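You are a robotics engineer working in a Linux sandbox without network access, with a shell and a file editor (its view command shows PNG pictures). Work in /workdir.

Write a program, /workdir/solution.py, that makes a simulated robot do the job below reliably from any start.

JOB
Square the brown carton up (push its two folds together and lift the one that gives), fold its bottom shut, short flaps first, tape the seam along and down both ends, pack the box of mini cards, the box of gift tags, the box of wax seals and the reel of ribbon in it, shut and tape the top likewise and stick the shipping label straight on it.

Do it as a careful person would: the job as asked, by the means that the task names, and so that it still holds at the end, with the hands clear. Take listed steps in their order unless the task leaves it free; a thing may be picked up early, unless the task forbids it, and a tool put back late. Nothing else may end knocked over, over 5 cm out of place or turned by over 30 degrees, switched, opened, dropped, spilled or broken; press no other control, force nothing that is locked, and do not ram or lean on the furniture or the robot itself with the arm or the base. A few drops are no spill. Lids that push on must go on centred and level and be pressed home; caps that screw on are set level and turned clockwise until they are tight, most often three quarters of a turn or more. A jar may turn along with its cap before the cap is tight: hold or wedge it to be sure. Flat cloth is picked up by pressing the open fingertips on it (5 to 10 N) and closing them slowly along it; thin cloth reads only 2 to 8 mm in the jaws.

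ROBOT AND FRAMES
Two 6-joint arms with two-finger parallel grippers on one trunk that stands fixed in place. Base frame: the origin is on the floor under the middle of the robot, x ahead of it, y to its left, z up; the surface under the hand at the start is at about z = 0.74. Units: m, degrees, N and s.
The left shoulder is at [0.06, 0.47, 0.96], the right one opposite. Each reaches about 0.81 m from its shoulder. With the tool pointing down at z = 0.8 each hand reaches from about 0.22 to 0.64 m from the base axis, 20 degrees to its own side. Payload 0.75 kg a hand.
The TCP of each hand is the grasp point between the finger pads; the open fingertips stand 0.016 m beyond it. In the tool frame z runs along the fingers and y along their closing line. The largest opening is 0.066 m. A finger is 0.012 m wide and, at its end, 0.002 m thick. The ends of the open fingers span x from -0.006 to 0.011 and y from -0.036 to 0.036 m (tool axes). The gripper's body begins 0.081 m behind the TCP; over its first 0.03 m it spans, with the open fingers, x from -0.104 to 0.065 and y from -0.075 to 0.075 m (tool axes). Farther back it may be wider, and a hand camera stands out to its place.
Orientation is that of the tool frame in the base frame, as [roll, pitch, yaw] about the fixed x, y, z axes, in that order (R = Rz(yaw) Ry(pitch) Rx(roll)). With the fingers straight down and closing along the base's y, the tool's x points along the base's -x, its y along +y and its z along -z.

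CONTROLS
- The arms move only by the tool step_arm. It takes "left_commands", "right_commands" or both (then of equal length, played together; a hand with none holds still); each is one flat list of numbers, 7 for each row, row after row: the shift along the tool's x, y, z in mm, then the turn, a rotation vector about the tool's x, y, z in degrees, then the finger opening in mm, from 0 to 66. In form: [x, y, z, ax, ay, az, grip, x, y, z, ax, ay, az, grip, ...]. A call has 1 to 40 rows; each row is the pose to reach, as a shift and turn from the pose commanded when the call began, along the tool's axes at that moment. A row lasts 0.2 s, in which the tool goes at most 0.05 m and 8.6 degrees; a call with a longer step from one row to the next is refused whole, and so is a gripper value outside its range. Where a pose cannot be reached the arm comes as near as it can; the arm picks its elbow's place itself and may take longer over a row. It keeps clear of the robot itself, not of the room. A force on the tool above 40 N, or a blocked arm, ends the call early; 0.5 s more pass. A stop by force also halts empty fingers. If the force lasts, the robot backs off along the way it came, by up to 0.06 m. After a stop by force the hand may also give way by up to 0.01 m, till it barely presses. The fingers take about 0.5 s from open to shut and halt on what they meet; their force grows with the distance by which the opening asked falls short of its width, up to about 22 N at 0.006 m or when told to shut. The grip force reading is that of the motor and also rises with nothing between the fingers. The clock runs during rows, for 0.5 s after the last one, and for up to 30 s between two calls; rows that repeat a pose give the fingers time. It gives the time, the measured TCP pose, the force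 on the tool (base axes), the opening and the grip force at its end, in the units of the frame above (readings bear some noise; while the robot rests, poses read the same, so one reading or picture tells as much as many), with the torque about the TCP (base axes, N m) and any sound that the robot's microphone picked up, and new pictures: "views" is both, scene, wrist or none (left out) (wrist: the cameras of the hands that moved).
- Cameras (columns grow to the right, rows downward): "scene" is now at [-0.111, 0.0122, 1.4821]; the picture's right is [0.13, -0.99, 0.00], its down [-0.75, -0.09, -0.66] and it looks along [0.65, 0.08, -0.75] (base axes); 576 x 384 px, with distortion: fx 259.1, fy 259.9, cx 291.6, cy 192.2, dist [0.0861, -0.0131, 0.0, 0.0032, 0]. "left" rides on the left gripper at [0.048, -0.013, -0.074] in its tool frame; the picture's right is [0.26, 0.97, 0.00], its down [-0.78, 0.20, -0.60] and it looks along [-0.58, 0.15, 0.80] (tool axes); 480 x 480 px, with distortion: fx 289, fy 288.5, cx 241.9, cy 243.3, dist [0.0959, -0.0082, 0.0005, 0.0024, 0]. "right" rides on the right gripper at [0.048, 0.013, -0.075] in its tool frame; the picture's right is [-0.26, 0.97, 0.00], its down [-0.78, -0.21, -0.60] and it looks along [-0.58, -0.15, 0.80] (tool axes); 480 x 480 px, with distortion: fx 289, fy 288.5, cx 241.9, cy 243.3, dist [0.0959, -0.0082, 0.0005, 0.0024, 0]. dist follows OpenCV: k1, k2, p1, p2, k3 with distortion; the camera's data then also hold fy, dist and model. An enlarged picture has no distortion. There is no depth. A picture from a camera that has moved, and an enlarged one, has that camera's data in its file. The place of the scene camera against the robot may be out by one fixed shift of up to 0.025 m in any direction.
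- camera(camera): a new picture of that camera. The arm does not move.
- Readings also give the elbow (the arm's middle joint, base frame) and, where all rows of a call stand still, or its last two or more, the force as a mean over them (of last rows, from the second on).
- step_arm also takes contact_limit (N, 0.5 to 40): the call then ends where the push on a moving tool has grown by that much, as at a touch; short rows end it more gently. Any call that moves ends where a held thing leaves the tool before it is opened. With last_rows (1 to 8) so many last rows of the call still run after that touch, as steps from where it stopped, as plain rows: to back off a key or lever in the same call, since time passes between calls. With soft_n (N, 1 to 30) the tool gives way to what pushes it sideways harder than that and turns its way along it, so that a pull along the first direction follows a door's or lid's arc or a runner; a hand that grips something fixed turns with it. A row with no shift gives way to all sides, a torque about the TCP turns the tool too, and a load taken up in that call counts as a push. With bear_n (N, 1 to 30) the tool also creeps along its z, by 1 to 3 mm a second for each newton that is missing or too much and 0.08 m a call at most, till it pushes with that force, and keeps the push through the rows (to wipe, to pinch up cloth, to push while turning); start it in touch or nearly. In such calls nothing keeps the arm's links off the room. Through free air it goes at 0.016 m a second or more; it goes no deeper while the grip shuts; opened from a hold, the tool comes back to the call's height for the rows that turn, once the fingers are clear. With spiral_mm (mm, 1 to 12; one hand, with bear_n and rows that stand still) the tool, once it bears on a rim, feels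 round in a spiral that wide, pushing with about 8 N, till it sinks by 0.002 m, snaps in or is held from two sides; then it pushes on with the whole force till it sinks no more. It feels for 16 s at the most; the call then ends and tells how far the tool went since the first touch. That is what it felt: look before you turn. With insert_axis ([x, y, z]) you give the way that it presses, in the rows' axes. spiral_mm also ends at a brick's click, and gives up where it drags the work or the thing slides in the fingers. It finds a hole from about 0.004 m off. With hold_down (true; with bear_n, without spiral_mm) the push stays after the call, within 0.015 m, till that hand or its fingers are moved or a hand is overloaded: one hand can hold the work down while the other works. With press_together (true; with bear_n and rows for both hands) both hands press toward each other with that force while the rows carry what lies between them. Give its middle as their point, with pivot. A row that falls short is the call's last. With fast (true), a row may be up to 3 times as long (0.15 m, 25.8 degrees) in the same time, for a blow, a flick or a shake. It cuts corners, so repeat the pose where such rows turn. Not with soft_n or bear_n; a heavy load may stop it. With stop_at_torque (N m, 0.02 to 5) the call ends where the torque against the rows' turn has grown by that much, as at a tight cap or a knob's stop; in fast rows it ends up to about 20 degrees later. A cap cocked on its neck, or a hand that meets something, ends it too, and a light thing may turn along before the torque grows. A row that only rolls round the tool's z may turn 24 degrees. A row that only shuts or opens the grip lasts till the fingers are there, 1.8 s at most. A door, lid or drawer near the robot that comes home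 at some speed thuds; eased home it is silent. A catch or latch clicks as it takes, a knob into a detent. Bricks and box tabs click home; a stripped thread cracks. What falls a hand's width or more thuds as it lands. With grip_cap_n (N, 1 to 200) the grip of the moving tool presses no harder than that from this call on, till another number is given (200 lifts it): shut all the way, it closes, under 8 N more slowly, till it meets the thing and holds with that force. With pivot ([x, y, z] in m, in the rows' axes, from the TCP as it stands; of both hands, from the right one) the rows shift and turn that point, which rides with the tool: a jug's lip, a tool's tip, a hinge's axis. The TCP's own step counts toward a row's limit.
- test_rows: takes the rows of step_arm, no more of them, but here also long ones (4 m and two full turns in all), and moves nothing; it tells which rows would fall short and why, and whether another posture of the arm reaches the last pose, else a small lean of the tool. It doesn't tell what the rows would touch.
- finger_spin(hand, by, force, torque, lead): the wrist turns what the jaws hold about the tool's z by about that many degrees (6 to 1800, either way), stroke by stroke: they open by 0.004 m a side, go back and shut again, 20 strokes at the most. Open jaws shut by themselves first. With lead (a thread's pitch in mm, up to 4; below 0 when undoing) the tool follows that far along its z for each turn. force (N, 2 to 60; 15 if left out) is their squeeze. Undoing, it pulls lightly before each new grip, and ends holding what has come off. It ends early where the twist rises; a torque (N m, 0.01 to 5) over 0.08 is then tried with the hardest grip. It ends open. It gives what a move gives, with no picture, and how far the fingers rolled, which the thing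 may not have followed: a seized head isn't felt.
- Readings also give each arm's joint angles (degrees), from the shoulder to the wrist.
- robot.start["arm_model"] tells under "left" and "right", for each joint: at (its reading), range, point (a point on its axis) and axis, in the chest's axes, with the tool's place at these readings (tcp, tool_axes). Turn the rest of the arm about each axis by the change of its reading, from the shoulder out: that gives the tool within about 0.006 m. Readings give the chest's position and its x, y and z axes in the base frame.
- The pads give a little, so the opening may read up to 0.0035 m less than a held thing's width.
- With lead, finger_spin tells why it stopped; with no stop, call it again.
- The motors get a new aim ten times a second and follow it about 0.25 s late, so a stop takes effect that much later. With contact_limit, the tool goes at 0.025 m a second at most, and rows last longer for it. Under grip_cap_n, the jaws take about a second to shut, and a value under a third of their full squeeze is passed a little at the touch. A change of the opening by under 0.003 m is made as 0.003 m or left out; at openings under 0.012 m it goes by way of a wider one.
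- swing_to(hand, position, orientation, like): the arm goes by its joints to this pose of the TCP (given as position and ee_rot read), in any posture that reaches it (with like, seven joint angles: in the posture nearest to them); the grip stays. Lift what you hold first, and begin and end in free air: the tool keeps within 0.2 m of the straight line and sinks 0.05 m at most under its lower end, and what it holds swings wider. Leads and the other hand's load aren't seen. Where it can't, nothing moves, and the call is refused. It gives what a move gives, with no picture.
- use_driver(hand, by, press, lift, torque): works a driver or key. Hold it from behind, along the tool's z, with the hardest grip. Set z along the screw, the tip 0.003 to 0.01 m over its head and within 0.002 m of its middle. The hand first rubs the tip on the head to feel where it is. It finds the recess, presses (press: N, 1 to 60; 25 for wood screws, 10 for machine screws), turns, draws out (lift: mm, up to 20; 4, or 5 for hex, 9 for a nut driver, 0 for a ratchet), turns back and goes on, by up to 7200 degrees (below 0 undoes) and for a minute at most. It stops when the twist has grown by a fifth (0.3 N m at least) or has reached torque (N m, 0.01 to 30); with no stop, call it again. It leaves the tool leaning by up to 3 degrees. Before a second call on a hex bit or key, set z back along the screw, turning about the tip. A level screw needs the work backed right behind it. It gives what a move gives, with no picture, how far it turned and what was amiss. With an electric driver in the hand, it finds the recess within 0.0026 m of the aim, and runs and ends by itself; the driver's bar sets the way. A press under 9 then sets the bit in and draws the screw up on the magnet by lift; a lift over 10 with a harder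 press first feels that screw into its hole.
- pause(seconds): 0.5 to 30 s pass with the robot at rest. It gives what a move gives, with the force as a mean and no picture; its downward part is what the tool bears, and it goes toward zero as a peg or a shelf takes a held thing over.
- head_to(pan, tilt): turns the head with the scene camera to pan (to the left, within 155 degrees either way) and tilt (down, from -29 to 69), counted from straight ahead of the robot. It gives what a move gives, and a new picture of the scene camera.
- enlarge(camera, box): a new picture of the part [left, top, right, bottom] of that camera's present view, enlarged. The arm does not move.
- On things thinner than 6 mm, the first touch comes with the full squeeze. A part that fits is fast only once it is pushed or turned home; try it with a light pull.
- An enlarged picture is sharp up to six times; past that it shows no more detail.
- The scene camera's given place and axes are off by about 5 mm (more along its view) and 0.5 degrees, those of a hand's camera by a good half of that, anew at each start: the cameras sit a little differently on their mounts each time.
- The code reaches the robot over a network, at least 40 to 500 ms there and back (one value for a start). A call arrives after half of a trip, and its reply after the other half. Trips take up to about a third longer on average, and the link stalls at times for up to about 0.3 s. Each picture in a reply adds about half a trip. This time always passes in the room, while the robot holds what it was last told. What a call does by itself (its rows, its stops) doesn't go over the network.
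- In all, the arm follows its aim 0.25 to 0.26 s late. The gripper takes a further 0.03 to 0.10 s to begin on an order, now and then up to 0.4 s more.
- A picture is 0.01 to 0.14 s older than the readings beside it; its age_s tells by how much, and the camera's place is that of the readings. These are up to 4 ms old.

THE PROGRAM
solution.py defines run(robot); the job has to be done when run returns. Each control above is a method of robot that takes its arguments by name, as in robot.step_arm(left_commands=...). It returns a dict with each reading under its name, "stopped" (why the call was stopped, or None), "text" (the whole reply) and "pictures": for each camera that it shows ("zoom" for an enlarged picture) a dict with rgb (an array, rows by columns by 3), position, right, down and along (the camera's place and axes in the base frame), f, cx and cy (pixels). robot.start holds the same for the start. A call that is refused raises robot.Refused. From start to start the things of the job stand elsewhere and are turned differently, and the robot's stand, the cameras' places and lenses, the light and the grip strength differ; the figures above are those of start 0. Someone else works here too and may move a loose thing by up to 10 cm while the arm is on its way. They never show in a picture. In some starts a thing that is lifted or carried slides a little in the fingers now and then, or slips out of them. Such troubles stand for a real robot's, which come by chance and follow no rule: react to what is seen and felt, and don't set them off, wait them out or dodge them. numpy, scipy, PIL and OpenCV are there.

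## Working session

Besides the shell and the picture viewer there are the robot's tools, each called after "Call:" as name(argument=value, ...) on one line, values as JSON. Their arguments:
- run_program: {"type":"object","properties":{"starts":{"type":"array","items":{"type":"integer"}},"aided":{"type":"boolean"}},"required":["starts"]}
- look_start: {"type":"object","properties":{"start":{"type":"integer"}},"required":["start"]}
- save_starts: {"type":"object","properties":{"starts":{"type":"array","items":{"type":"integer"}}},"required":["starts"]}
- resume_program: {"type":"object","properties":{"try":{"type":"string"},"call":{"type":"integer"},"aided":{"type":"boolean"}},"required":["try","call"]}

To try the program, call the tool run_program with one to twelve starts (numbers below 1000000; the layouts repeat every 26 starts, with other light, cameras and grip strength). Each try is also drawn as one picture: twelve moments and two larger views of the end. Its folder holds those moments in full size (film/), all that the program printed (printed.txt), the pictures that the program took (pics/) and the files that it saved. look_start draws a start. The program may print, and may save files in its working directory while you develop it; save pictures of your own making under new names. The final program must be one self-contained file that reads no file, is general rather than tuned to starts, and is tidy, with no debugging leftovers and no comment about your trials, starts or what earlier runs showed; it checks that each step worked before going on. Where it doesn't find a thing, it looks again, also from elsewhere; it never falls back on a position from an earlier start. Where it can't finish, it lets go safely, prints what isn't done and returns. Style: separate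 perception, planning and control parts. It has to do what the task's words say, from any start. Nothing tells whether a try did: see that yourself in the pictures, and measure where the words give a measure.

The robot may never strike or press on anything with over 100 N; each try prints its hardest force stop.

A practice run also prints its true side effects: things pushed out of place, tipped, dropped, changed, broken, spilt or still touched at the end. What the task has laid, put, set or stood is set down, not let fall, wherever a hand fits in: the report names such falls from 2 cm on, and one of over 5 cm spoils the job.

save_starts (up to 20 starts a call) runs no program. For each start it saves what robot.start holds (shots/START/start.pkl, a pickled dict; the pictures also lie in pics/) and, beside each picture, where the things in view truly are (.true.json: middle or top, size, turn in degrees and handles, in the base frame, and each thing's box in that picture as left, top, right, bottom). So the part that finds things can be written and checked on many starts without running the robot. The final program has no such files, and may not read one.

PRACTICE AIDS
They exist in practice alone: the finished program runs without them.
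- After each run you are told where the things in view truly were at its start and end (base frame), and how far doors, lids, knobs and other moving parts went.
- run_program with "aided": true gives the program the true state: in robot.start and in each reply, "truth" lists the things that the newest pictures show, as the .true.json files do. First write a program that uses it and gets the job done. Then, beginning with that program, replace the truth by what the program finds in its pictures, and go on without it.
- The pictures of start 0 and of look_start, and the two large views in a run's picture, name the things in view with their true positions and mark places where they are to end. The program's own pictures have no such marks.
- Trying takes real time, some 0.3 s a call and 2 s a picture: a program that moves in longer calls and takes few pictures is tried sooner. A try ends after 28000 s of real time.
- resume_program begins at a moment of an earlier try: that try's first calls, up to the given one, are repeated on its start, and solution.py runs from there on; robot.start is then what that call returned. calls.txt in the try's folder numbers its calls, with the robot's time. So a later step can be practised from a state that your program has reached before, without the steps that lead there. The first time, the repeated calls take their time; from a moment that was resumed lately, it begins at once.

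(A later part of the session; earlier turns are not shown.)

```bash
cd /workdir/dev && cat plan.py motion.py eyes.py job.py dbg.py
```

```text
HAND_CAMERA = {s: Pose(vec(0.048, 0.013 * SIGN[s], -0.074), tool_axes(vec(-0.58, -0.15 * SIGN[s], 0.8), x=vec(-0.26 * SIGN[s], 0.97, 0)))
               for s in SIDES}


def parked(side):
    return Pose(vec(0.25, -0.42 * SIGN[side], 1.1), pointing(90, 15 * SIGN[side]))


def toward(side, point):
    """The azimuth from an arm's shoulder to a point."""
    return bearing(point - SHOULDER[side])


def camera_on(side, point, R, distance):
    """The hand's pose, turned as R, from which its camera looks at a point."""
    return Pose(point - R @ (HAND_CAMERA[side] @ (distance * Z)), R)


def calibration_poses(side, middle, count=8):
    """Poses that look at the flat carton with the wrist's joints as different as can be."""
    options = []
    distance = np.clip(norm(middle - SHOULDER[side]) - 0.38, 0.33, 0.44)
    for pitch, turn, roll in itertools.product((30, 50, 70, 90, 108), range(-60, 61, 20), range(-150, 151, 30)):
        pose = camera_on(side, middle, pointing(pitch, toward(side, middle) + turn, roll), distance)
        q = solve(side, pose)
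        if (pose.R @ HAND_CAMERA[side].R)[2, 2] < -0.64 and pose.p[2] > 0.92 and pose.p[0] > 0.25 and abs(q[3]) < 100 \
                and q[4] > 15 and slack(side, pose) > 20:
            options.append((q[3:] * (1, 2, 0.6), pose))
    chosen = options[:1]
    while len(chosen) < min(count, len(options)):
        chosen.append(max(options, key=lambda o: min(norm(o[0] - c[0]) for c in chosen)))
    return [pose for _, pose in sorted(chosen, key=lambda c: c[0][2])]


SITE = vec(0.355, -0.04, -50.0)


def stop_pose(front, back, lift, pitch):
    """The left fingertips by the near fold of the lying carton; front is the frame of its front wall."""
    return tip_at(front @ vec(-LONG / 2 - back, 0, lift), pointing(pitch, yaw_of(front)))


def lift_pose(front, angle, radius, lift=0.0):
    """The right fingertips on the wall that rises."""
    return tip_at(front @ vec(LONG / 2 + radius * cos(angle), 0, radius * sin(angle) + lift), pointing(65, yaw_of(front) + 180))


def flap_pinch(carton, back, bend):
    """The right hand on the back bottom flap, which it bends outward."""
    hinge = carton @ Pose(vec(0, -SHORT / 2 - CARD / 2, -DEEP / 2), rot(X, -bend))
    R = tool_axes(vec(-sin(35), 0, cos(35)), x=Z)
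    return hinge @ Pose(-0.055 * Z - back * R[:, 2], R)


def standing_up(start, site):
    """The carton's poses from lying to hanging upside down a little above the site."""
    end = Pose(vec(*site[:2], TABLE + DEEP / 2 + FLAP), rot(Z, site[2]) @ rot(X, 180))
    poses = []
    for t in np.linspace(0, 1, 11):
        pose = Pose(start.p + t * (end.p - start.p), rot(Z, t * wrap(site[2] - yaw_of(start))) @ start.R @ rot(X, -90 * t))
        pose.p[2] = TABLE + 0.073 * cos(90 * t) + 0.1205 * sin(90 * t) + 0.04 * min(1, 4 * t)
        poses.append(pose)
    return poses


def short_flap_pose(rim, side, angle, radius=0.052, gap=0.004):
    """A fingertip on the outside of a short flap; rim is the frame of the carton's upper rim, with x along the seam."""
    inward = -SIGN[side] * X
    point = -inward * LONG / 2 + (radius * cos(angle) + gap * sin(angle) - 0.009) * Z + (radius * sin(angle) - gap * cos(angle)) * inward
    return rim @ tip_at(point, pointing(np.interp(angle, (0, 90), (30, 42)), 20 if side == 'left' else 180))


def pliers_pose(rim, side, inward, up):
    """The open jaws over a short wall and its flap."""
    options = [rim @ tip_at(vec(SIGN[side] * (LONG / 2 - inward), -0.012 * way, up - CARD), tool_axes(vec(0, -way * sin(3), -cos(3)), x=way * Y))
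               for way in (1, -1)]
    return min(options, key=lambda pose: abs(solve(side, pose)[5]))


def long_flap_pose(rim, side, inward, up, along=0.0):
    """A fingertip on the outside of a long flap, so far inward of and above its hinge."""
    pitch, turn = (35, 25) if side == 'left' else (35, 0)
    return rim @ tip_at(vec(along, -SIGN[side] * (SHORT / 2 - inward), up), pointing(pitch, SIGN[side] * 90 + turn))


def gun_pose(rim, along, up, lean):
    """The tape gun with its roller's axle at this place over the seam, and its handle leaning ahead."""
    x = -(cos(lean) * Z + sin(lean) * X)
    R = np.column_stack([x, np.cross(Y, x), Y])
    return rim @ Pose(vec(along, 0, up + CARD) - R @ ROLLER, R)


def grip_on_gun(angle):
    """The hand on the gun's handle, in the gun's frame; the angle counts from the handle toward the roll's axis."""
    return Pose(vec(-0.102, HANDLE[1], 0), tool_axes(vec(cos(angle), 0, sin(angle)), y=Y))


class Arm:
    """Turns the pose that is wanted of one arm into the pose to command, allowing for its sag and friction."""

    def __init__(self, side, pose, sent, joints):
        self.side, self.goal, self.sent, self.joints = side, pose, sent, joints
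        self.trim, self.drag = Pose(np.zeros(3)), np.zeros(2)

    def aim(self, goal, zero):
        q = solve(self.side, Pose(goal.p + self.trim.p, self.trim.R @ goal.R), self.joints)
        self.drag = np.clip(self.drag + (q - self.joints)[1:3] / 0.2, -1, 1)
        self.joints = q
        elbow, wrist, tool = chain(self.side, q)
        moment = 8.1 * elbow + 11.9 * wrist + 0.81 * tool.R[:, 2] - 20 * SHOULDER[self.side]
        load = moment @ heading(SIGN[self.side] * q[0])
        lead = vec(0.55 + 0.07 * abs(load), 0.45) * self.drag - vec(0.085 * load, 0.05)
        return chain(self.side, q - zero + vec(0, *lead, 0, 0, 0))[2]


class Rig:
    """The robot, commanded and read in true poses of the base frame."""

    def __init__(self, robot):
        self.robot, self.last, self.calibration = robot, robot.start, Calibration()
        self.arm, self.heard = {}, ''
        self.grip = {s: 1000 * self.width(s) for s in SIDES}
        for s in SIDES:
            self.restart(s)

    def restart(self, side):
        self.arm[side] = Arm(side, self.pose(side), self.reading(side), self.joints(side) + self.calibration.zero[side])

    def reading(self, side):
        return Pose(self.last[side + '_position'], Rotation.from_euler('xyz', self.last[side + '_ee_rot'], degrees=True).as_matrix())

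    def pose(self, side):
        return self.calibration.correction(side, self.joints(side)) @ self.reading(side)

    def tip(self, side):
        return self.pose(side) @ TIP

    def goal(self, side):
        return self.arm[side].goal

    def joints(self, side):
        return np.delete(np.array(self.last[side + '_joint angles'], float), 2)

    def width(self, side):
        return self.last[side + '_grip_width']

    def call(self, name, **args):
        try:
            reply = getattr(self.robot, name)(**args)
        except self.robot.Refused as refusal:
            raise Trouble('the robot refused a move (%s)' % refusal)
        if 'left_position' in reply:
            self.last = reply
        self.heard += ' '.join(line for line in reply['text'].split('\n') if 'heard' in line)
        return reply

    def swing(self, side, pose, *then):
        """A move by the joints, through free air, into a posture that also suits the poses to follow."""
        arm = Arm(side, pose, None, posture(side, (pose,) + then)[1])
        arm.drag = np.sign(arm.joints - self.arm[side].joints)[1:3]
        arm.sent = arm.aim(pose, self.calibration.zero[side])
        reply = self.call('swing_to', hand=side, position=arm.sent.p.tolist(), like=np.insert(arm.joints, 2, 0.0).tolist(),
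                          orientation=Rotation.from_matrix(arm.sent.R).as_euler('xyz', degrees=True).tolist())
        self.arm[side] = arm
        self.check(reply, [side])

    def check(self, reply, sides):
        if reply['stopped'] or 'out of reach' in reply['text']:
            for s in sides:
                self.restart(s)
            raise Trouble('an arm was stopped (%s)' % (reply['stopped'] or 'out of reach'))

    def play(self, tracks, **options):
        """Sends rows: tracks maps a side to a list of (pose, opening), one for each row."""
        rows, sent = [], {s: self.arm[s].sent for s in tracks}
        for s in tracks:
            self.arm[s].joints[3] = self.joints(s)[3]
        for step in zip(*tracks.values()):
            aims = {s: self.arm[s].aim(pose, self.calibration.zero[s]) for s, (pose, _) in zip(tracks, step)}
            parts = 1 + int(max(max(norm(aims[s].p - sent[s].p) / 0.047, norm(rotvec(aims[s].R @ sent[s].R.T)) / 8.2) for s in aims))
            rows += [{s: (sent[s].toward(aims[s], k / parts), *row) for s, row in zip(tracks, step)} for k in range(1, parts + 1)]
            sent = aims
        for i in range(0, len(rows), 40):
            args = {}
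            for s in tracks:
                back, numbers = self.arm[s].sent.inv(), []
                for pose, _, grip in (row[s] for row in rows[i:i + 40]):
                    numbers += [*(1000 * (back @ pose).p), *rotvec((back @ pose).R), np.clip(grip, 0, 66)]
                args[s + '_commands'] = [round(float(v), 3) for v in numbers]
            reply = self.call('step_arm', **args, **options)
            for s, row in rows[i:i + 40][-1].items():
                self.arm[s].sent, self.arm[s].goal, self.grip[s] = row
            self.check(reply, tracks)

    def go(self, ways, speed=0.18, spin=38.0, grip=None, rest=0, **options):
        """Moves hands through way points, which are reached together: ways maps a side to a pose or a list of poses."""
        ways = {s: w if isinstance(w, list) else [w] for s, w in ways.items()}
        legs = max(len(w) for w in ways.values())
        ways = {s: [self.goal(s)] + w + [w[-1]] * (legs - len(w)) for s, w in ways.items()}
        stops = []
        for i in range(legs):
            rows = np.ceil(max(max(norm(w[i + 1].p - w[i].p) / speed, norm(rotvec(w[i].R.T @ w[i + 1].R)) / spin, 1e-3) / 0.2
                               for w in ways.values()))
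            stops += [(i, k / rows) for k in np.arange(1, rows + 1)]
        stops += stops[-1:] * rest
        self.play({s: [(w[i].toward(w[i + 1], t), self.grip[s] if grip is None else grip) for i, t in stops]
                   for s, w in ways.items()}, **options)

    def settle(self, *sides):
        """In free air: takes what the hands still lack of their goals into the trim, and makes it up."""
        for s in sides:
            arm, now = self.arm[s], self.pose(s)
            arm.trim = Pose(arm.trim.p + arm.goal.p - now.p, arm.goal.R @ now.R.T @ arm.trim.R)
        self.go({s: self.goal(s) for s in sides})

    def jaws(self, side, opening, **options):
        self.go({side: self.goal(side)}, grip=opening, rest=1, **options)


class Eyes:
    """Takes pictures and puts the calibration on them."""

    def __init__(self, rig):
        self.rig, self.white, self.frame = rig, None, None

    def placed(self, name, view):
        view.pose = self.rig.calibration.camera(name, view.pose, self.rig.joints(name) if name in SIDES else None)
        return view

    def scene(self):
        view = View(self.rig.call('head_to', pan=0, tilt=48)['pictures']['scene'])
        self.white, self.frame = view.white, view
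        return self.placed('scene', view)

    def close_up(self, point, radius):
        """An enlarged view from the scene camera of what lies within radius of a point."""
        (u, v), half = self.frame.project(point), max(radius * self.frame.scale(point), 32)
        height, width = self.frame.light.shape
        box = [int(max(u - 1.5 * half, 0)), int(max(v - half, 0)), int(min(u + 1.5 * half, width)), int(min(v + half, height))]
        return self.placed('scene', View(self.rig.call('enlarge', camera='scene', box=box)['pictures']['zoom'], self.white))

    def hand(self, side):
        return self.placed(side, View(self.rig.call('camera', camera=side)['pictures'][side]))


class Job:
    def __init__(self, rig):
        self.rig, self.eyes = rig, Eyes(rig)

    def park(self, *sides):
        for s in sides or SIDES:
            if norm(self.rig.goal(s).p - parked(s).p) > 0.01:
                self.rig.swing(s, parked(s))

    def locate_flat(self):
        self.park()
        place = find_flat(self.eyes.scene())
        if place is None:
            raise Trouble('the flat carton is not to be seen')
        view = self.eyes.close_up(vec(*place[:2], TABLE), 0.2)
        return fit_flat(view, place)[0], view

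    def calibrate(self):
        """Learns the errors of joints and cameras from pictures of the flat carton."""
        rig = self.rig
        for _ in range(3):
            rig.calibration = Calibration()
            place, view = self.locate_flat()
            sights = [('scene', view, None, sight_flat(view, place))]
            for side in SIDES:
                for pose in calibration_poses(side, vec(*place[:2], TABLE)):
                    rig.swing(side, pose)
                    rig.call('pause', seconds=0.5)
                    view = self.eyes.hand(side)
                    sights.append((side, view, rig.joints(side), sight_flat(view, place)))
                self.park(side)
            if norm((self.locate_flat()[0] - place) * (1, 1, 0.003)) < 0.003:
                _, miss = rig.calibration.fit([s for s in sights if s[3] is not None], place)
                print('calibration', miss, [s[3] is not None for s in sights], rig.calibration.zero, rig.calibration.mount)
                if miss < 0.002:
                    for side in SIDES:
                        rig.swing(side, parked(side))
                    return
        raise Trouble('the cameras and arms could not be calibrated')

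    def see_lying(self, front, corner):
        """The front wall's frame and the corner's angle of the lying carton, which is about as given."""
        view = self.eyes.close_up(front.p + 0.06 * Z, 0.19)
        fits = [fit_faces([view], lambda x: lying_carton(*x).faces(), (*front.p[:2], yaw_of(front), guess), (0.015, 0.015, 5, 12))
                for guess in (corner, corner - 12, corner + 12)]
        x, share = max(fits, key=lambda fit: fit[1])
        note(self, 'lying', x, share)
        return level(x[0], x[1], TABLE, x[2]), x[3], share

    def square(self, place):
        """Pushes the two folds together, lifts the one that gives and bends the creases until the carton stays square."""
        rig = self.rig
        front = level(place[0], place[1], TABLE, place[2]) @ Pose(-SHORT / 2 * X)
        arc = [lift_pose(front, a, 0.12) for a in range(0, 151, 15)]
        rig.swing('left', stop_pose(front, 0.02, 0.12, 50), stop_pose(front, 0, 0, 36))
        rig.swing('right', lift_pose(front, 0, 0.16, 0.12), *arc)
        rig.go({'left': stop_pose(front, 0.02, 0.025, 50), 'right': lift_pose(front, 0, 0.16, 0.025)}, grip=50)
        rig.settle(*SIDES)
        rig.go({'left': [stop_pose(front, 0.02, 0.001, 50), stop_pose(front, -0.005, 0.001, 50)],
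                'right': [lift_pose(front, 0, 0.16), lift_pose(front, 0, 0.13)]}, speed=0.04, rest=1)
        rig.show('push')
        rig.go({'right': [lift_pose(front, a, np.interp(a, (40, 70), (0.129, 0.12))) for a in range(10, 71, 10)]}, speed=0.08)
        front, corner, _ = self.see_lying(front, 66)
        if corner < 40:
            raise Trouble('the fold did not rise')
        peak = 139.0
        for _ in range(4):
            rig.go({'left': stop_pose(front, 0.001, 0.003, 36)}, speed=0.06)
            rig.go({'right': [lift_pose(front, a, 0.118) for a in range(80, 121, 10)]}, speed=0.08)
            rig.go({'left': [stop_pose(front, 0.09, 0.02, 36), stop_pose(front, 0.16, 0.15, 36)]})
            angle = 135.0
            rig.go({'right': lift_pose(front, angle, 0.122)}, speed=0.05)
            for _ in range(3):
                front, corner, _ = self.see_lying(front, angle - 9)
                if corner > peak - 1:
                    break
                angle += min(peak - corner, 15)
                rig.go({'right': lift_pose(front, angle, 0.122)}, speed=0.05)
            rig.go({'right': [lift_pose(front, a, 0.122) for a in np.linspace(angle, 70, 7)] + [lift_pose(front, 45, 0.22)]}, speed=0.12)
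            front, rest, _ = self.see_lying(front, 88)
            if rest > 88:
                return front, rest
            peak = corner + 91 - rest
            rig.go({'left': [stop_pose(front, 0.09, 0.03, 36), stop_pose(front, 0.02, 0.005, 36)],
                    'right': [lift_pose(front, 55, 0.15), lift_pose(front, 70, 0.118)]})
        raise Trouble('the carton does not stay square')

    def see_standing(self, flaps, spread=10):
        """Fits the standing carton, with its upper flaps at about these angles."""
        view = self.eyes.close_up(self.rim.p - 0.02 * Z, 0.17)
        start = (*self.rim.p[:2], yaw_of(self.rim), 90, *flaps)
        x, share = fit_faces([view], lambda x: standing_carton(self.upright, *x).faces(), start, (0.015, 0.015, 6, 5) + (spread,) * 4,
                             (0.03, 0.02, 0.012, 0.007, 0.004))
        note(self, 'standing', x, share)
        self.rim, self.corner, self.flaps = self.rim_at(x), x[3], x[4:]
        return share

    def rim_at(self, place):
        return level(place[0], place[1], TABLE + DEEP + (CARD if self.upright else 0.0705), place[2])

    def stand_up(self, front, corner):
        """Takes the carton by a flap and stands it upside down on the site."""
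        rig, start = self.rig, lying_carton(*front.p[:2], yaw_of(front), corner).pose
        start = start.shifted(SHORT / 2 * cos(corner) * start.R[:, 0])
        poses = standing_up(start, SITE)
        way = [flap_pinch(pose, 0, 12 - 1.2 * i) for i, pose in enumerate(poses)]
        before = [flap_pinch(start, 0.07, 20).shifted(0.08 * Z), flap_pinch(start, 0.055, 12)]
        self.park('left')
        rig.go({'right': rig.goal('right').shifted(0.08 * Z)})
        rig.swing('right', *before, *way)
        rig.go({'right': before[1]}, grip=45)
        rig.settle('right')
        rig.go({'right': way[0]}, speed=0.08)
        rig.jaws('right', 0)
        rig.show('pinch', ['right'])
        rig.go({'right': way[1:]}, speed=0.1)
        rig.go({'right': way[-1].shifted(-0.043 * Z)}, speed=0.04)
        rig.jaws('right', 30)
        rig.go({'right': [flap_pinch(poses[-1], back, 0).shifted(-0.04 * Z) for back in (0.04, 0.11)]})
        self.upright = False
        self.rim = self.rim_at(SITE)
        self.park('right')
        self.see_standing((0, 0, 0, 0), 4)

    def fold_short_flaps(self, start=0):
        """Pushes both short flaps in at once, then creases each between the jaws until it stays down."""
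        rig = self.rig
        for s in SIDES:
            rig.swing(s, short_flap_pose(self.rim, s, start, 0.14, 0.06), *(short_flap_pose(self.rim, s, a) for a in (start, 45, 90)))
        rig.go({s: short_flap_pose(self.rim, s, start, gap=0.025) for s in SIDES}, grip=0)
        rig.settle(*SIDES)
        rig.go({s: [short_flap_pose(self.rim, s, a) for a in np.linspace(start, 105, 8)] for s in SIDES}, speed=0.05)
        rig.show('short')
        self.see_standing((0, 95, 0, 95))
        rig.go({s: [short_flap_pose(self.rim, s, a) for a in (70, 40)] + [short_flap_pose(self.rim, s, 0, 0.13, 0.05)] for s in SIDES}, speed=0.1)
        self.park()
        self.see_standing((0, 52, 0, 52))
        for s in SIDES:
            rig.swing(s, pliers_pose(self.rim, s, 0.012, 0.1))
            rig.go({s: pliers_pose(self.rim, s, 0.012, 0.06)}, grip=46)
            rig.settle(s)
            rig.go({s: pliers_pose(self.rim, s, 0.012, -0.036)}, speed=0.05)
            rig.show('pliers', [s])
            for opening in (30, 22, 15):
                rig.go({s: pliers_pose(self.rim, s, opening / 2000 - 0.003, -0.036)}, grip=opening, rest=2)
            rig.go({s: pliers_pose(self.rim, s, 0.012, -0.036)}, grip=46, rest=1)
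            rig.go({s: pliers_pose(self.rim, s, 0.012, 0.1)}, speed=0.1)
            self.park(s)
            self.see_standing((0, 92 if s == 'right' else self.flaps[1], 0, 92))
import os, json, pickle, builtins, warnings, time, traceback, copyreg, io
warnings.filterwarnings('ignore')
np.set_printoptions(precision=4,suppress=True,linewidth=200)
def print(*a,**k):
    with open('log.txt','a') as f: builtins.print(*a,file=f)
def truth_of(reply):
    return {t['name']: t for t in (reply.get('truth') or [])}
def f3(v): return np.round(np.asarray(v,float),4).tolist()
def mm(v): return np.round(1000*np.asarray(v,float),1).tolist()
def pack(o):
    if isinstance(o,dict): return {k:pack(v) for k,v in o.items()}
    if type(o) in (list,tuple): return type(o)(pack(v) for v in o)
    if isinstance(o,View): return {'__c':'View','K':o.K,'dist':o.dist,'pose':pack(o.pose),'shape':o.light.shape}
    if hasattr(o,'__dict__'): return {'__c':type(o).__name__,**pack(o.__dict__)}
    return o.copy() if isinstance(o,np.ndarray) else o
def unpack(o):
    if isinstance(o,dict):
        d={k:unpack(v) for k,v in o.items() if k!='__c'}
        if '__c' not in o: return d
        c=globals()[o['__c']]; n=c.__new__(c); n.__dict__.update(d)
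        if c is View: n.light=np.zeros(d['shape'],np.float32)
        return n
    return type(o)(unpack(v) for v in o) if type(o) in (list,tuple) else o
class DRig(Rig):
    """Rig with logging, and with its state saved at each call so that tries can be resumed."""
    def __init__(self, robot):
        super().__init__(robot)
        os.makedirs('pic',exist_ok=True); self.trace=[]; self.n=0; self.truth=truth_of(robot.start); self.states={}; self.fresh=self.truth
    def resume(self,run,call):
        S=pickle.load(open(f'/workdir/runs/{run}/state.pkl','rb')); self.states={k:v for k,v in S.items() if k<=call}
        st=unpack(S[call]); self.n=call; self.truth={**st['truth'],**self.truth}
        self.__dict__.update(st['rig']); self.job.__dict__.update(st['job']); self.job.eyes.__dict__.update(st['eyes'])
    def snap(self):
        J=self.job
        self.states[self.n]=pack(dict(rig={k:getattr(self,k) for k in ('arm','grip','calibration','heard')}|{'last':{k:v for k,v in self.last.items() if k not in('pictures','truth','arm_model')}},truth=self.truth,
            job={k:v for k,v in J.__dict__.items() if k not in('rig','eyes')},eyes={k:v for k,v in J.eyes.__dict__.items() if k!='rig'}))
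    def dump(self):
        self.snap(); pickle.dump(self.states,open('state.pkl','wb')); pickle.dump(self.trace,open('trace.pkl','wb'))
        if self.trace: print('wall',round(self.trace[-1]['wall']-self.trace[0]['wall']),'s, sim',self.last['t'],'calls',self.n)
    def call(self,name,**a):
        self.snap()
        r=super().call(name,**a); self.n+=1
        self.truth.update(truth_of(r))
        extra=[l for l in r['text'].split('\n') if not l.startswith(('left_','right_','chest','head pan','t:'))]
        extra=[l[:110] for l in extra if l!='taken' and 'joints allow' not in l and not l.startswith(('stops so far','stopped in'))]
        self.trace.append(dict(n=self.n,name=name,args=a,reply={k:v for k,v in r.items() if k!='pictures'},wall=time.time()))
        for c,p in (r.get('pictures') or {}).items():
            cv2.imwrite(f'pic/{self.n:03d}_{c}.png',p['rgb'][...,::-1]); self.trace[-1].setdefault('pics',{})[c]={k:v for k,v in p.items() if k!='rgb'}
        if r.get('truth'): self.fresh=truth_of(r)
        if (extra and name!='enlarge') or r.get('stopped'): print(f'  #{self.n} {name} stopped={str(r.get("stopped"))[:90]} {extra}')
        return r
    def play(self,tracks,**o):
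        for s,t in tracks.items():
            over=max(norm(reach_of(s,P)) for P,_ in t)-STRETCH
            if over>0.002: print(f'  !! #{self.n+1} {s} beyond reach by {over:.3f}')
        return super().play(tracks,**o)
    def show(self,tag='',sides=('left','right')):
        for s in sides:
            m=self.pose(s); c=self.goal(s)
            print(f'#{self.n} {tag} {s[0]} tip={f3(m@TIP)} err={mm(m@TIP-c@TIP)} rerr={np.round(rotvec(m.R@c.R.T),1).tolist()} w={self.width(s)} gf={self.last[s+"_gripper_force"]} q={self.joints(s).round().astype(int).tolist()}')
    def parts(self,tag=''):
        T=self.fresh; c=T.get('brown carton',{})
        print(f'#{self.n}',tag,'carton',c.get('centre'),c.get('yaw'),c.get('tilt'),' '.join(f"{''.join(w[0] for w in k[13:].split()[:2]).replace('bb','Bb').replace('bt','Bt')}={t['now']}" for k,t in sorted(T.items()) if 'now' in t and (t['now']>2 or t['now']<-2)))
    def look(self,P,radius,tag=None):
        v=self.job.eyes.close_up(np.asarray(P,float),radius)
        if tag is not None: self.parts(tag)
        return v
def experiment(fn,resume=None):
    def run(robot):
        g=DRig(robot); g.job=Job(g)
        if resume: g.resume(*resume)
        try: fn(g,g.job)
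        except Exception: print(traceback.format_exc()[-900:])
        finally: g.dump()
    return run
def true_carton(g):
    """frame at the body's centre: x left->right wall, y toward the front wall, z toward the top"""
    T=g.fresh; c=T['brown carton']; F=np.array(c['centre'])
    ax=lambda n: unit(T['brown carton '+n]['axis']) if 'brown carton '+n in T else None
    ez=None
    for n,s in (('left wall',-1),('back wall',-1),('right wall',-1)):
        if ax(n) is not None: ez=s*ax(n); break
    ex=None
    for n,s in (('back bottom flap',1),('front bottom flap',-1),('back top flap',-1),('front top flap',1)):
        if ax(n) is not None: ex=s*ax(n); break
    if ex is None: ex=heading(c['yaw'])
    ex=unit(ex-ez*(ex@ez)); ey=np.cross(ez,ex)
    w=[T['brown carton '+n]['now'] for n in ('left wall','right wall') if 'brown carton '+n in T] or [180-T['brown carton back wall']['now']]
    a=np.radians(w[0])
    return Pose(F-0.0715*np.sin(a)*ey+0.07*np.cos(a)*ex,np.column_stack([ex,ey,ez])),w[0]
def note(J,tag,x,share):
    g=J.rig
    try:
        C,w=true_carton(g); T=g.fresh; t=f3(T['brown carton']['centre'][:2] if tag=='lying' else C.p[:2])+[round(yaw_of(C),1),w]
        t+=[f"{k.split()[2][0]}{k.split()[3][0]}={v['now']}" for k,v in sorted(T.items()) if 'flap' in k and abs(v['now'])>2]
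    except Exception as e: t='no truth'
    print(f'#{g.n}',tag,f3(x[:2]),np.round(x[2:],1).tolist(),round(share,2),'TRUE',*t)
```

```bash
cd /workdir/dev && cat find.py tools.py mm.py geo.py; cat ../exp/a4.py ../exp/a2.py ../exp/a3.py
```

```text
GOODS = {  # size, inset of the top's coloured border, hue, least colour strength
    'box of mini cards': (vec(0.095, 0.056, 0.034), 0.0078, 27, 0.16),
    'box of gift tags': (vec(0.085, 0.046, 0.028), 0.0065, -54, 0.12),
    'box of wax seals': (vec(0.060, 0.050, 0.030), 0.0060, 178, 0.16),
    'reel of ribbon': (vec(0.054, 0.054, 0.028), 0.0035, -36, 0.55)}
REEL = 'reel of ribbon'
ROLL, HANDLE, ROLLER = vec(0.036, 0.0075, 0), vec(-0.089, -0.019, 0), vec(0.1415, -0.0505, 0)
GUN_HEIGHT, FEEDER_TOP = TABLE + 0.029, TABLE + 0.075


def ground_map(view, z, step, middle=(0.52, 0.0), half=(0.34, 0.66)):
    """The view as a map of the plane at height z: its points and their colours."""
    xs, ys = (m + np.arange(-h, h, step) for m, h in zip(middle, half))
    grid = np.stack(np.meshgrid(xs, ys, [z], indexing='ij'), -1)[:, :, 0]
    return grid, view.sample(view.colours, view.project(grid))


def oblong(length, width):
    return lambda x, y: np.maximum(np.abs(x) - length / 2, np.abs(y) - width / 2)


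def disc(radius):
    return lambda x, y: np.hypot(x, y) - radius


def best_match(grid, likeness, shape, ring, turns):
    """Where on a map a shape stands out most from the ring round it: the score and the pose."""
    step = grid[1, 0, 0] - grid[0, 0, 0]
    n = int(np.hypot(1 - shape(1.0, 0.0) + ring, 1 - shape(0.0, 1.0) + ring) / step) + 1
    x, y = np.mgrid[-n:n + 1, -n:n + 1] * step
    found = []
    for turn in turns:
        out = shape(x * cos(turn) + y * sin(turn), y * cos(turn) - x * sin(turn))
        inside = ramp(out, step / 2, -step / 2)
        around = (1 - inside) * ramp(out, ring + step / 2, ring - step / 2)
        inside = inside * (out > -1.5 * ring)
        score = cv2.filter2D(likeness.astype(np.float32), -1, inside / inside.sum() - around / around.sum(),
                             borderType=cv2.BORDER_CONSTANT)
        at = np.unravel_index(score.argmax(), score.shape)
        found.append((score[at], level(*grid[at], turn)))
    return max(found, key=lambda f: f[0])


def find_shape(view, z, likeness, shape, ring, turns, near=None):
    """A coarse search of the table, or of the place near, and a fine one."""
    area = {} if near is None else dict(middle=near[:2], half=(0.17, 0.17))
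    grid, colours = ground_map(view, z, 0.002, **area)
    _, pose = best_match(grid, likeness(colours), shape, ring, turns)
    grid, colours = ground_map(view, z, 0.0007, pose.p[:2], (0.075, 0.075))
    return best_match(grid, likeness(colours), shape, ring, yaw_of(pose) + np.arange(-4, 4.1, 1.0) if len(turns) > 1 else turns)


def find_good(view, name, floor=TABLE, near=None):
    """The score and the pose of the middle of a good's top."""
    size, border, hue, strength = GOODS[name]
    if name == REEL:
        return find_shape(view, floor + size[2], lambda c: hue_like(c, hue, strength), disc(size[0] / 2 - border), border, [0], near)
    return find_shape(view, floor + size[2], lambda c: -hue_like(c, hue, strength), oblong(*(size[:2] - 2 * border)), border,
                      np.arange(-90, 90, 6.0), near)


def find_label(view, near=None):
    """The score and the pose of the label on its feeder, with x pointing from its free end to the other."""
    return max((find_shape(view, FEEDER_TOP, lambda c: ramp(np.nan_to_num(c[..., 0], nan=grey), grey - 0.15, grey + 0.15),
                           oblong(0.1, 0.06), 0.004, np.arange(-50, 51, 5.0), near) for grey in (-0.4, -0.7, -1.0)), key=lambda f: f[0])


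def find_gun(view, near=None):
    """The score and the pose of the lying tape gun, from the blue core of its roll and its blue handle."""
    def blue(colours):
        return hue_like(colours, 178, 0.4)

    score, core = find_shape(view, GUN_HEIGHT + 0.025, lambda c: (blue(c) - hue_like(c, 3, 0.45)) / 2, disc(0.0375), 0.012, [0], near)
    grid, colours = ground_map(view, GUN_HEIGHT, 0.001, core.p[:2], (0.24, 0.24))
    span = norm(grid[..., :2] - core.p[:2])
    count, labels, stats, centres = cv2.connectedComponentsWithStats(np.uint8((blue(colours) > 0.5) & (span > 0.085) & (span < 0.17)))
    if count < 2:
        return 0.0, core
    handle = grid[labels == 1 + stats[1:, cv2.CC_STAT_AREA].argmax()]
    out = np.median(span[labels == 1 + stats[1:, cv2.CC_STAT_AREA].argmax()])
    yaw = bearing(core.p - handle.mean(0)) - np.degrees(np.arcsin((ROLL - HANDLE)[1] / out))
    return score * min(1.0, len(handle) / 1500), level(*core.p[:2], GUN_HEIGHT, yaw) @ Pose(-ROLL)


def flat_carton(x, y, yaw):
    """The flat carton with its middle there and its back wall toward yaw."""
    way = heading(yaw)
    return Carton(Pose(vec(x, y, TABLE + 0.0052), np.column_stack([way, -Z, np.cross(Z, way)])), 2.0)


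def find_flat(view):
    """Middle and direction of the flat carton, to half a turn, or None."""
    grid, colours = ground_map(view, TABLE + 0.008, 0.006)
    score, pose = best_match(grid, card_like(colours) - table_like(colours), oblong(LONG + SHORT, DEEP + 2 * FLAP), 0.03,
                             np.arange(-90, 90, 5.0))
    return vec(*pose.p[:2], yaw_of(pose)) if score > 1.0 else None


def fit_flat(view, place):
    """Refines the flat carton's place, and tells its two ends apart by the slots between the upper flaps."""
    def build(x):
        return flat_carton(*x).faces()

    def slots(x):
        across = np.concatenate([np.linspace(0.06, 0.11, 12), -np.linspace(0.06, 0.11, 12)])
        points = np.stack(np.meshgrid((SHORT - LONG) / 2 + np.linspace(-0.014, 0.014, 29), across, [0]), -1)[:, :, 0]
        light = view.sample(view.light, view.project(level(x[0], x[1], TABLE + 0.009, x[2]) @ points))
        return np.nanmedian(np.nanmedian(light, 1) - np.nanmin(light, 1))

    fits = [fit_faces([view], build, place + vec(0, 0, turn), (0.02, 0.02, 6)) for turn in (0, 180)]
    x, share = max(fits, key=lambda fit: slots(fit[0]))
    return vec(x[0], x[1], wrap(x[2])), share


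def sight_flat(view, place):
    """Pairs points on the flat carton's edges, in its own frame, with the edges in a picture from an uncertain place."""
    carton = flat_carton(*place)

    def build(x):
        move = Pose(view.pose.p) @ nudge(x) @ Pose(-view.pose.p)
        return Carton(move @ carton.pose, carton.corner).faces()

    fits = [fit_faces([view], build, np.zeros(6), (0.02, 0.02, 0.02, 5, 5, 5), reaches)
            for reaches in ((0.04, 0.025, 0.015, 0.008, 0.004, 0.003), (0.02, 0.012, 0.007, 0.004, 0.003))]
    x, share = max(fits, key=lambda fit: fit[1])
    use, normal, px, weight, scale = match_edges(view, build(x), 0.003)
    keep = weight > 0.2
    if share < 0.45 or keep.sum() < 30:
        return None
    return rim(Carton(Pose(np.zeros(3)), carton.corner).faces())[0][use][keep], normal[keep] / scale[keep, None], px[keep]


class Calibration:
    """The errors of the joints' zeros and of the cameras' mounts."""

    def __init__(self):
        self.zero = {s: np.zeros(6) for s in SIDES}
        self.mount = {camera: np.zeros(6) for camera in SIDES + ('scene',)}

    def correction(self, side, q):
        """The move from where a hand is read to where it is."""
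        return chain(side, q + self.zero[side])[2] @ chain(side, q)[2].inv()

    def camera(self, name, pose, q):
        pose = pose @ nudge(self.mount[name])
        return self.correction(name, q) @ pose if name in SIDES else pose

    def fit(self, sights, place):
        """Sights are (camera, view, joints, edge pairs) of the flat carton. Returns its place and the typical miss."""
        zero, mount = vec(1.0, 0.5, 0.5, 3, 1.2, 3), vec(0.002, 0.002, 0.005, 0.3, 0.3, 0.3)
        spread = np.concatenate([zero, zero, mount, mount, (0.015, 0.015, 0.015, 0.5, 0.5, 0.5, 0.05, 0.05, 5)])

        def misses(x):
            values = x * spread
            self.zero = dict(zip(SIDES, values[:12].reshape(2, 6)))
            self.mount = dict(zip(SIDES + ('scene',), values[12:30].reshape(3, 6)))
            carton, parts = flat_carton(*(place + values[30:])).pose, []
            for name, view, q, (points, normal, px) in sights:
                seen = view.pose @ self.camera(name, view.pose, q).inv() @ carton
                parts.append(((view.project(seen @ points) - px) * normal).sum(1) / 0.002)
            return np.concatenate(parts + [x])

        x = least_squares(misses, np.zeros(len(spread)), loss='soft_l1', f_scale=0.6, diff_step=None, max_nfev=25).x
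        return place + (x * spread)[30:], 0.002 * np.median(np.abs(misses(x)[:-len(x)]))


def lying_carton(x, y, yaw, corner):
    """The opened carton lying on its front wall, whose middle is at x, y."""
    way = heading(yaw)
    middle = vec(x, y, TABLE + CARD) + SHORT / 2 * (cos(corner) * way + sin(corner) * Z)
    return Carton(Pose(middle, np.column_stack([way, -Z, np.cross(Z, way)])), corner)


def standing_carton(upright, x, y, yaw, corner, *flaps):
    """The carton on its shut bottom, or else upside down on its open flaps; flaps are the angles of the upper four."""
    height = TABLE + DEEP / 2 + (CARD if upright else 0.0705)
    return Carton(level(x, y, height, yaw), corner, [90 * upright] * 4, flaps)


import sys,json,pickle,glob
exec(''.join(open('/workdir/dev/'+f+'.py').read() for f in ('base','camera','shapes','find','plan','motion','eyes','job','dbg')))
print=builtins.print
def load_png(path):
    d=json.load(open(path[:-4]+'.json')); d['rgb']=cv2.imread(path)[...,::-1]; return View(d)
def rundir(n,s='*'): return sorted(glob.glob(f'/workdir/runs/{n:03d}_start{s}'))[0]
def trace(n,s='*'): return {t['n']:t for t in pickle.load(open(rundir(n,s)+'/trace.pkl','rb'))}
def state(n,call,s='*'): return unpack(pickle.load(open(rundir(n,s)+'/state.pkl','rb'))[call])
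def load(n,call,s='*'):
    """calibrated view of that call"""
    t=trace(n,s)[call]; cam=list(t['pics'])[0]; d=dict(t['pics'][cam]); d['rgb']=cv2.imread(f'{rundir(n,s)}/pic/{call:03d}_{cam}.png')[...,::-1]; st=state(n,call,s)
    v=View(d,st['eyes']['white'] if cam=='zoom' else None); name=cam if cam in SIDES else 'scene'
    v.pose=st['rig']['calibration'].camera(name,v.pose,np.delete(np.array(st['rig']['last'][name+'_joint angles'],float),2) if name in SIDES else None); v.truth=truth_of(t['reply']); return v
def rectify(v,O,ex,ey,xr,yr,res=0.0004,grid=0.01):
    xs=np.arange(xr[0],xr[1],res); ys=np.arange(yr[1],yr[0],-res)
    P=O+xs[None,:,None]*ex+ys[:,None,None]*ey
    uv=v.project(P).astype(np.float32)
    im=cv2.remap(np.ascontiguousarray(v.rgb),uv[...,0],uv[...,1],cv2.INTER_CUBIC)
    if grid:
        for gx in np.arange(np.ceil(xr[0]/grid),xr[1]/grid):
            for gy in np.arange(np.ceil(yr[0]/grid),yr[1]/grid):
                u,w=int(round((gx*grid-xr[0])/res)),int(round((yr[1]-gy*grid)/res))
                big=gx%5==0 and gy%5==0
                cv2.circle(im,(u,w),2 if big else 0,(255,0,0) if big else (0,255,0),-1)
                if big: cv2.putText(im,f'{int(gx)},{int(gy)}',(u+2,w-2),0,0.35,(255,0,0))
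    return im
def out(im,name='m'): cv2.imwrite(f'/workdir/out/{name}.png',np.ascontiguousarray(im[...,::-1]))
def draw(v,faces,im=None,col=(0,255,0),reach=0.004,k=1):
    im=np.ascontiguousarray(v.rgb).copy() if im is None else im
    if k!=1 and im.shape==v.rgb.shape: im=cv2.resize(im,None,fx=k,fy=k,interpolation=cv2.INTER_CUBIC)
    use,n,px,w,sc=match_edges(v,faces,reach); P=v.project(rim(faces)[0][use])
    for a,b,ww in zip(P,px,w):
        cv2.circle(im,tuple(np.round((a+.5)*k*4-2).astype(int)),5,col if ww>0.2 else (255,0,0),-1,cv2.LINE_AA,2)
    return im
def dots(v,pts,im=None,col=(0,255,0)):
    im=np.ascontiguousarray(v.rgb).copy() if im is None else im
    for a in v.project(np.reshape(pts,(-1,3))): cv2.circle(im,tuple(np.round(a*4).clip(-1e5,1e5).astype(int)),5,col,-1,cv2.LINE_AA,2)
    return im
def sheet(ims,cols,name='m',size=None):
    size=size or ims[0].shape[1::-1]; ims=[cv2.resize(i,size,interpolation=cv2.INTER_AREA) for i in ims]; ims+=[0*ims[0]]*(-len(ims)%cols)
    out(np.vstack([np.hstack(ims[i:i+cols]) for i in range(0,len(ims),cols)]),name)
def layout(s):
    T={}
    for f in glob.glob(f'/workdir/shots/{s}/pics/*.true.json'): T.update({x['name']:x for x in json.load(open(f))['things']})
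    return T
#!/usr/bin/env python3
"""mm.py cols scale run item... : montage of pictures of a run (items: call numbers or globs)"""
import sys,glob,os
sys.path.insert(0,'/workdir/dev')
from PIL import Image, ImageDraw
cols=int(sys.argv[1]); sc=float(sys.argv[2]); run=sys.argv[3]
d=sorted(glob.glob('/workdir/runs/*'))[-1] if run=='-' else glob.glob(f'/workdir/runs/{int(run):03d}_*')[0]
ps=[]
allp=sorted(glob.glob(d+'/pic/*.png'))
for it in sys.argv[4:]:
    if it.isdigit(): ps+=sorted(glob.glob(f'{d}/pic/{int(it):03d}_*.png'))
    elif it[0]=='L': ps+=allp[-int(it[1:]):]
    elif '-' in it and it.replace('-','').isdigit():
        a,b=map(int,it.split('-')); ps+=[p for p in allp if a<=int(os.path.basename(p).split('_')[0])<=b]
    else: ps+=sorted(glob.glob(f'{d}/{it}'))
if not ps: print("no pictures"); sys.exit()
ims=[Image.open(p).convert('RGB') for p in ps]
h=int(384*sc); w=int(576*sc)
if all(i.width==i.height for i in ims): w=h=int(480*sc)
ims=[i.resize((min(w,int(i.width*h/i.height)),min(h,int(i.height*w/i.width))),Image.LANCZOS) for i in ims]
M=Image.new('RGB',(w*cols,h*((len(ims)+cols-1)//cols)))
for k,i in enumerate(ims):
    M.paste(i,((k%cols)*w,(k//cols)*h)); ImageDraw.Draw(M).text(((k%cols)*w+3,(k//cols)*h+3),os.path.basename(ps[k]),fill=(255,0,0))
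M.save('/workdir/out/m.png'); print(d,len(ims),M.size)
# offline geometry: gripper as boxes / points, carton as boxes
import itertools
def box_pts(P,half,step=0.006):
    ax=[np.linspace(-h,h,max(2,int(np.ceil(2*h/step))+1)) for h in half]
    G=np.stack(np.meshgrid(*ax,indexing='ij'),-1).reshape(-1,3)
    return P@G[(np.abs(np.abs(G)-half)<1e-9).any(1)]
def hand_boxes(side):
    sy=-0.013 if side=='left' else 0.013
    return dict(rail=(Pose(vec(0.004,0,-0.092)),vec(0.026,0.075,0.011)),
      plate=(Pose(vec(-0.004,0,-0.095)),vec(0.033,0.045,0.012)),
      motor=(Pose(vec(-0.006,0,-0.15)),vec(0.03,0.028,0.05)),
      d405=(Pose(vec(-0.0874,0,-0.115),rot(Y,25)),vec(0.021,0.021,0.0115)),
      mount=(Pose(vec(-0.055,0,-0.13)),vec(0.025,0.012,0.008)),
      cube=(Pose(vec(0.052,sy,-0.08),rot(Y,-36)),vec(0.009,0.009,0.009)))
def finger_pts(op):
    out=[]
    for z in np.arange(0.016,-0.081,-0.005):
        t=(0.016-z)/0.097; x0,x1=-0.004-0.024*t,0.009+0.01*t; th=0.002+0.024*t
        for s in (1,-1):
            out+=[(x,s*(op/2+y),z) for x in np.linspace(x0,x1,4) for y in (0,th)]
    return np.array(out)
_H={}
def hand_pts(side,op):
    k=(side,round(op,3))
    if k not in _H:
        d={n:box_pts(*b) for n,b in hand_boxes(side).items()}; f=finger_pts(op)
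        d['tip']=f[f[:,2]>-0.012]; d['finger']=f[f[:,2]<=-0.012]; _H[k]=d
    return _H[k]
def box_dist(P,half,pts):
    q=np.abs(P.inv()@pts)-half
def carton_boxes(C,short=(0,0),long=(0,0)):
    """C: centre of the body, z up, x along the seam; flaps on the upper side"""
    B={'body':(C,vec(0.103,0.073,0.05))}
    for i,s in enumerate((-1,1)):
        B[f'short{s}']=(C@Pose(vec(s*0.1,0,0.047),rot(Y,-s*short[i]))@Pose(0.035*Z),vec(0.0015,0.067,0.035))
        B[f'long{s}']=(C@Pose(vec(0,s*0.0715,0.051),rot(X,s*long[i]))@Pose(0.035*Z),vec(0.1,0.0015,0.035))
    return B
def clearance(side,T,op,boxes,skip=('tip',)):
    return min((box_dist(*b,T@p).min(),n,m) for n,p in hand_pts(side,op).items() if n not in skip for m,b in boxes.items())
def hand_gap(TL,TR,opl=0,opr=0):
    from scipy.spatial import cKDTree
    a=TL@np.vstack(list(hand_pts('left',opl).values())); b=TR@np.vstack(list(hand_pts('right',opr).values()))
    return cKDTree(a).query(b)[0].min()
def margin(side,T):
    """(reach margin in m, joint margin in degrees) of the best posture"""
    d=0.6059-np.linalg.norm(T.p-HAND*T.R[:,2]-SHOULDER[side]); best=-99
    for fl in (False,True):
        q=solve(side,T,fl)
        if q is not None: best=max(best,np.minimum(q-LIMITS[:,0],LIMITS[:,1]-q).min())
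    return d,best
TIP=vec(0.0025,0,0.016)
def tipat(side,p,pitch,az,roll=0):
    R=rot(Z,az)@rot(Y,90+pitch)@rot(Z,roll); return Pose(p-R@TIP,R)
ROLLER=vec(0.1415,-0.0505,0.0)
def gun_pose(roller,m_az,beta):
    m=heading(m_az); b=np.radians(beta); x=-(Z*np.cos(b)+m*np.sin(b)); z=np.cross(Z,m)
    R=np.column_stack([x,np.cross(z,x),z]); return Pose(roller-R@ROLLER,R)
def grip_on_gun(psi,x=-0.102):
    a=np.radians(psi); return Pose(vec(x,-0.019,0),tool_axes(vec(np.cos(a),0,np.sin(a)),y=Y))
_a=np.radians(np.arange(0,360,10))
GUN=np.vstack([box_pts(Pose(vec(-0.089,-0.019,0)),vec(0.065,0.011,0.016),0.01)]+[np.column_stack([c[0]+r*np.cos(_a),c[1]+r*np.sin(_a),0*_a+z]) for c,r in (((0.036,0.0075),0.055),(ROLLER,0.012)) for z in (-0.029,0,0.026)])
def arm_line(side,T):
    """points and radii along the links"""
    q=solve(side,T); e,w,_=chain(side,q); s=np.linspace(0,1,12)[:,None]
    return np.vstack([SHOULDER[side]+s*(e-SHOULDER[side]),e+s*(w-e),w+s[:5]*2.75*(T.p-0.13*T.R[:,2]-w)]),0.04
def arm_gap(TL,TR,opl=0,opr=22,extra=None):
    from scipy.spatial import cKDTree
    a=TL@np.vstack(list(hand_pts('left',opl/1000).values()))[::3]; b=TR@np.vstack(list(hand_pts('right',opr/1000).values()))[::3]
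    if extra is not None: b=np.vstack([b,extra])
    la,r=arm_line('left',TL); lb,_=arm_line('right',TR); ta=cKDTree(a); tl=cKDTree(la)
    return min(ta.query(b)[0].min(),ta.query(lb)[0].min()-r,tl.query(b)[0].min()-r,tl.query(lb)[0].min()-2*r)
def main(g,J):
    J.calibrate()
    place,v=J.locate_flat()
    front,c=J.square(place)
    J.stand_up(front,c)
    J.fold_short_flaps()
run=experiment(main)
def main(g,J):
    L=g.truth['shipping label']; az=L['yaw']+90; d=heading(az); c=np.array(L['centre'])
    R=pointing(22,az,90); T=lambda s,h: tip_at(c+s*d+h*Z,R)
    print(solve('right',T(-0.03,0)),slack('right',T(-0.03,0)),slack('right',T(-0.1,0)))
    g.swing('right',T(-0.12,0.12)); g.go({'right':T(-0.08,0.012)},grip=24); g.settle('right'); J.eyes.hand('right')
    g.go({'right':T(-0.03,-0.003)},speed=0.05); g.show('at',['right']); J.eyes.hand('right')
    g.jaws('right',0); g.show('shut',['right']); J.eyes.hand('right'); g.look(c,0.1)
    def lab(): print(g.fresh.get('shipping label'))
    g.go({'right':T(-0.07,0.01)},speed=0.04); J.eyes.hand('right'); lab()
    g.go({'right':T(-0.13,0.04)},speed=0.04); J.eyes.hand('right'); lab(); g.look(c-0.1*d,0.12)
    g.go({'right':T(-0.2,0.12)},speed=0.1); J.eyes.hand('right'); lab(); g.look(c-0.17*d+0.1*Z,0.1); g.show('held',['right'])
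    P=tip_at(c-0.15*d+0.1*Z,pointing(30,-90))
    g.swing('left',camera_on('left',c-0.17*d+0.1*Z,pointing(40,-75),0.25)); J.eyes.hand('left')
run=experiment(main,('045_start0',63))
def main(g,J):
    def where(tag):
        g.look((0.37,0.03,0.75),0.25); c=g.fresh.get('brown carton') or g.fresh['brown carton back wall']; print(tag,c['name'],c['centre'],c.get('yaw'))
    c=g.truth['brown carton']; M=vec(*c['centre'][:2],0.7515)+0.07*heading(c['yaw'])
    T=lambda p,h,roll,az=50: tip_at(p+h*Z,pointing(90,az,roll))
    g.swing('right',T(M,0.1,-45)); g.go({'right':T(M,0.02,-45)},grip=66); g.settle('right')
    g.go({'right':T(M,-0.006,-45)},speed=0.04); g.show('press',['right'])
    g.go({'right':T(M,-0.006,15)},spin=20); g.show('rolled',['right']); where('roll 60')
    M2=M+vec(0.0,-0.04,0)
    g.go({'right':T(M2,-0.006,15)},speed=0.05); g.show('drag',['right']); where('drag -y 4cm')
    g.go({'right':T(M2,-0.014,15)},speed=0.05); g.go({'right':T(M2,-0.014,75)},spin=20); g.show('rolled',['right']); where('hard roll 60')
    g.go({'right':T(M2,0.1,75)}); J.park('right'); where('free')
    c=g.fresh['brown carton']; M=vec(*c['centre'][:2],0.7515)+0.07*heading(c['yaw'])
    U=lambda s,a,h: tip_at(M-SIGN[s]*0.1*heading(90+a)+h*Z,pointing(65,SIGN[s]*60))
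    for s in SIDES: g.swing(s,U(s,25,0.1))
    g.go({s:U(s,25,0.02) for s in SIDES},grip=0); g.settle(*SIDES)
    g.go({s:U(s,25,-0.006) for s in SIDES},speed=0.04); g.show('press')
    g.go({s:[U(s,a,-0.006) for a in (10,-5,-25)] for s in SIDES},speed=0.05); g.show('turned')
    g.go({s:U(s,-25,0.1) for s in SIDES}); where('two hands -50')
run=experiment(main,('045_start6',63))
```

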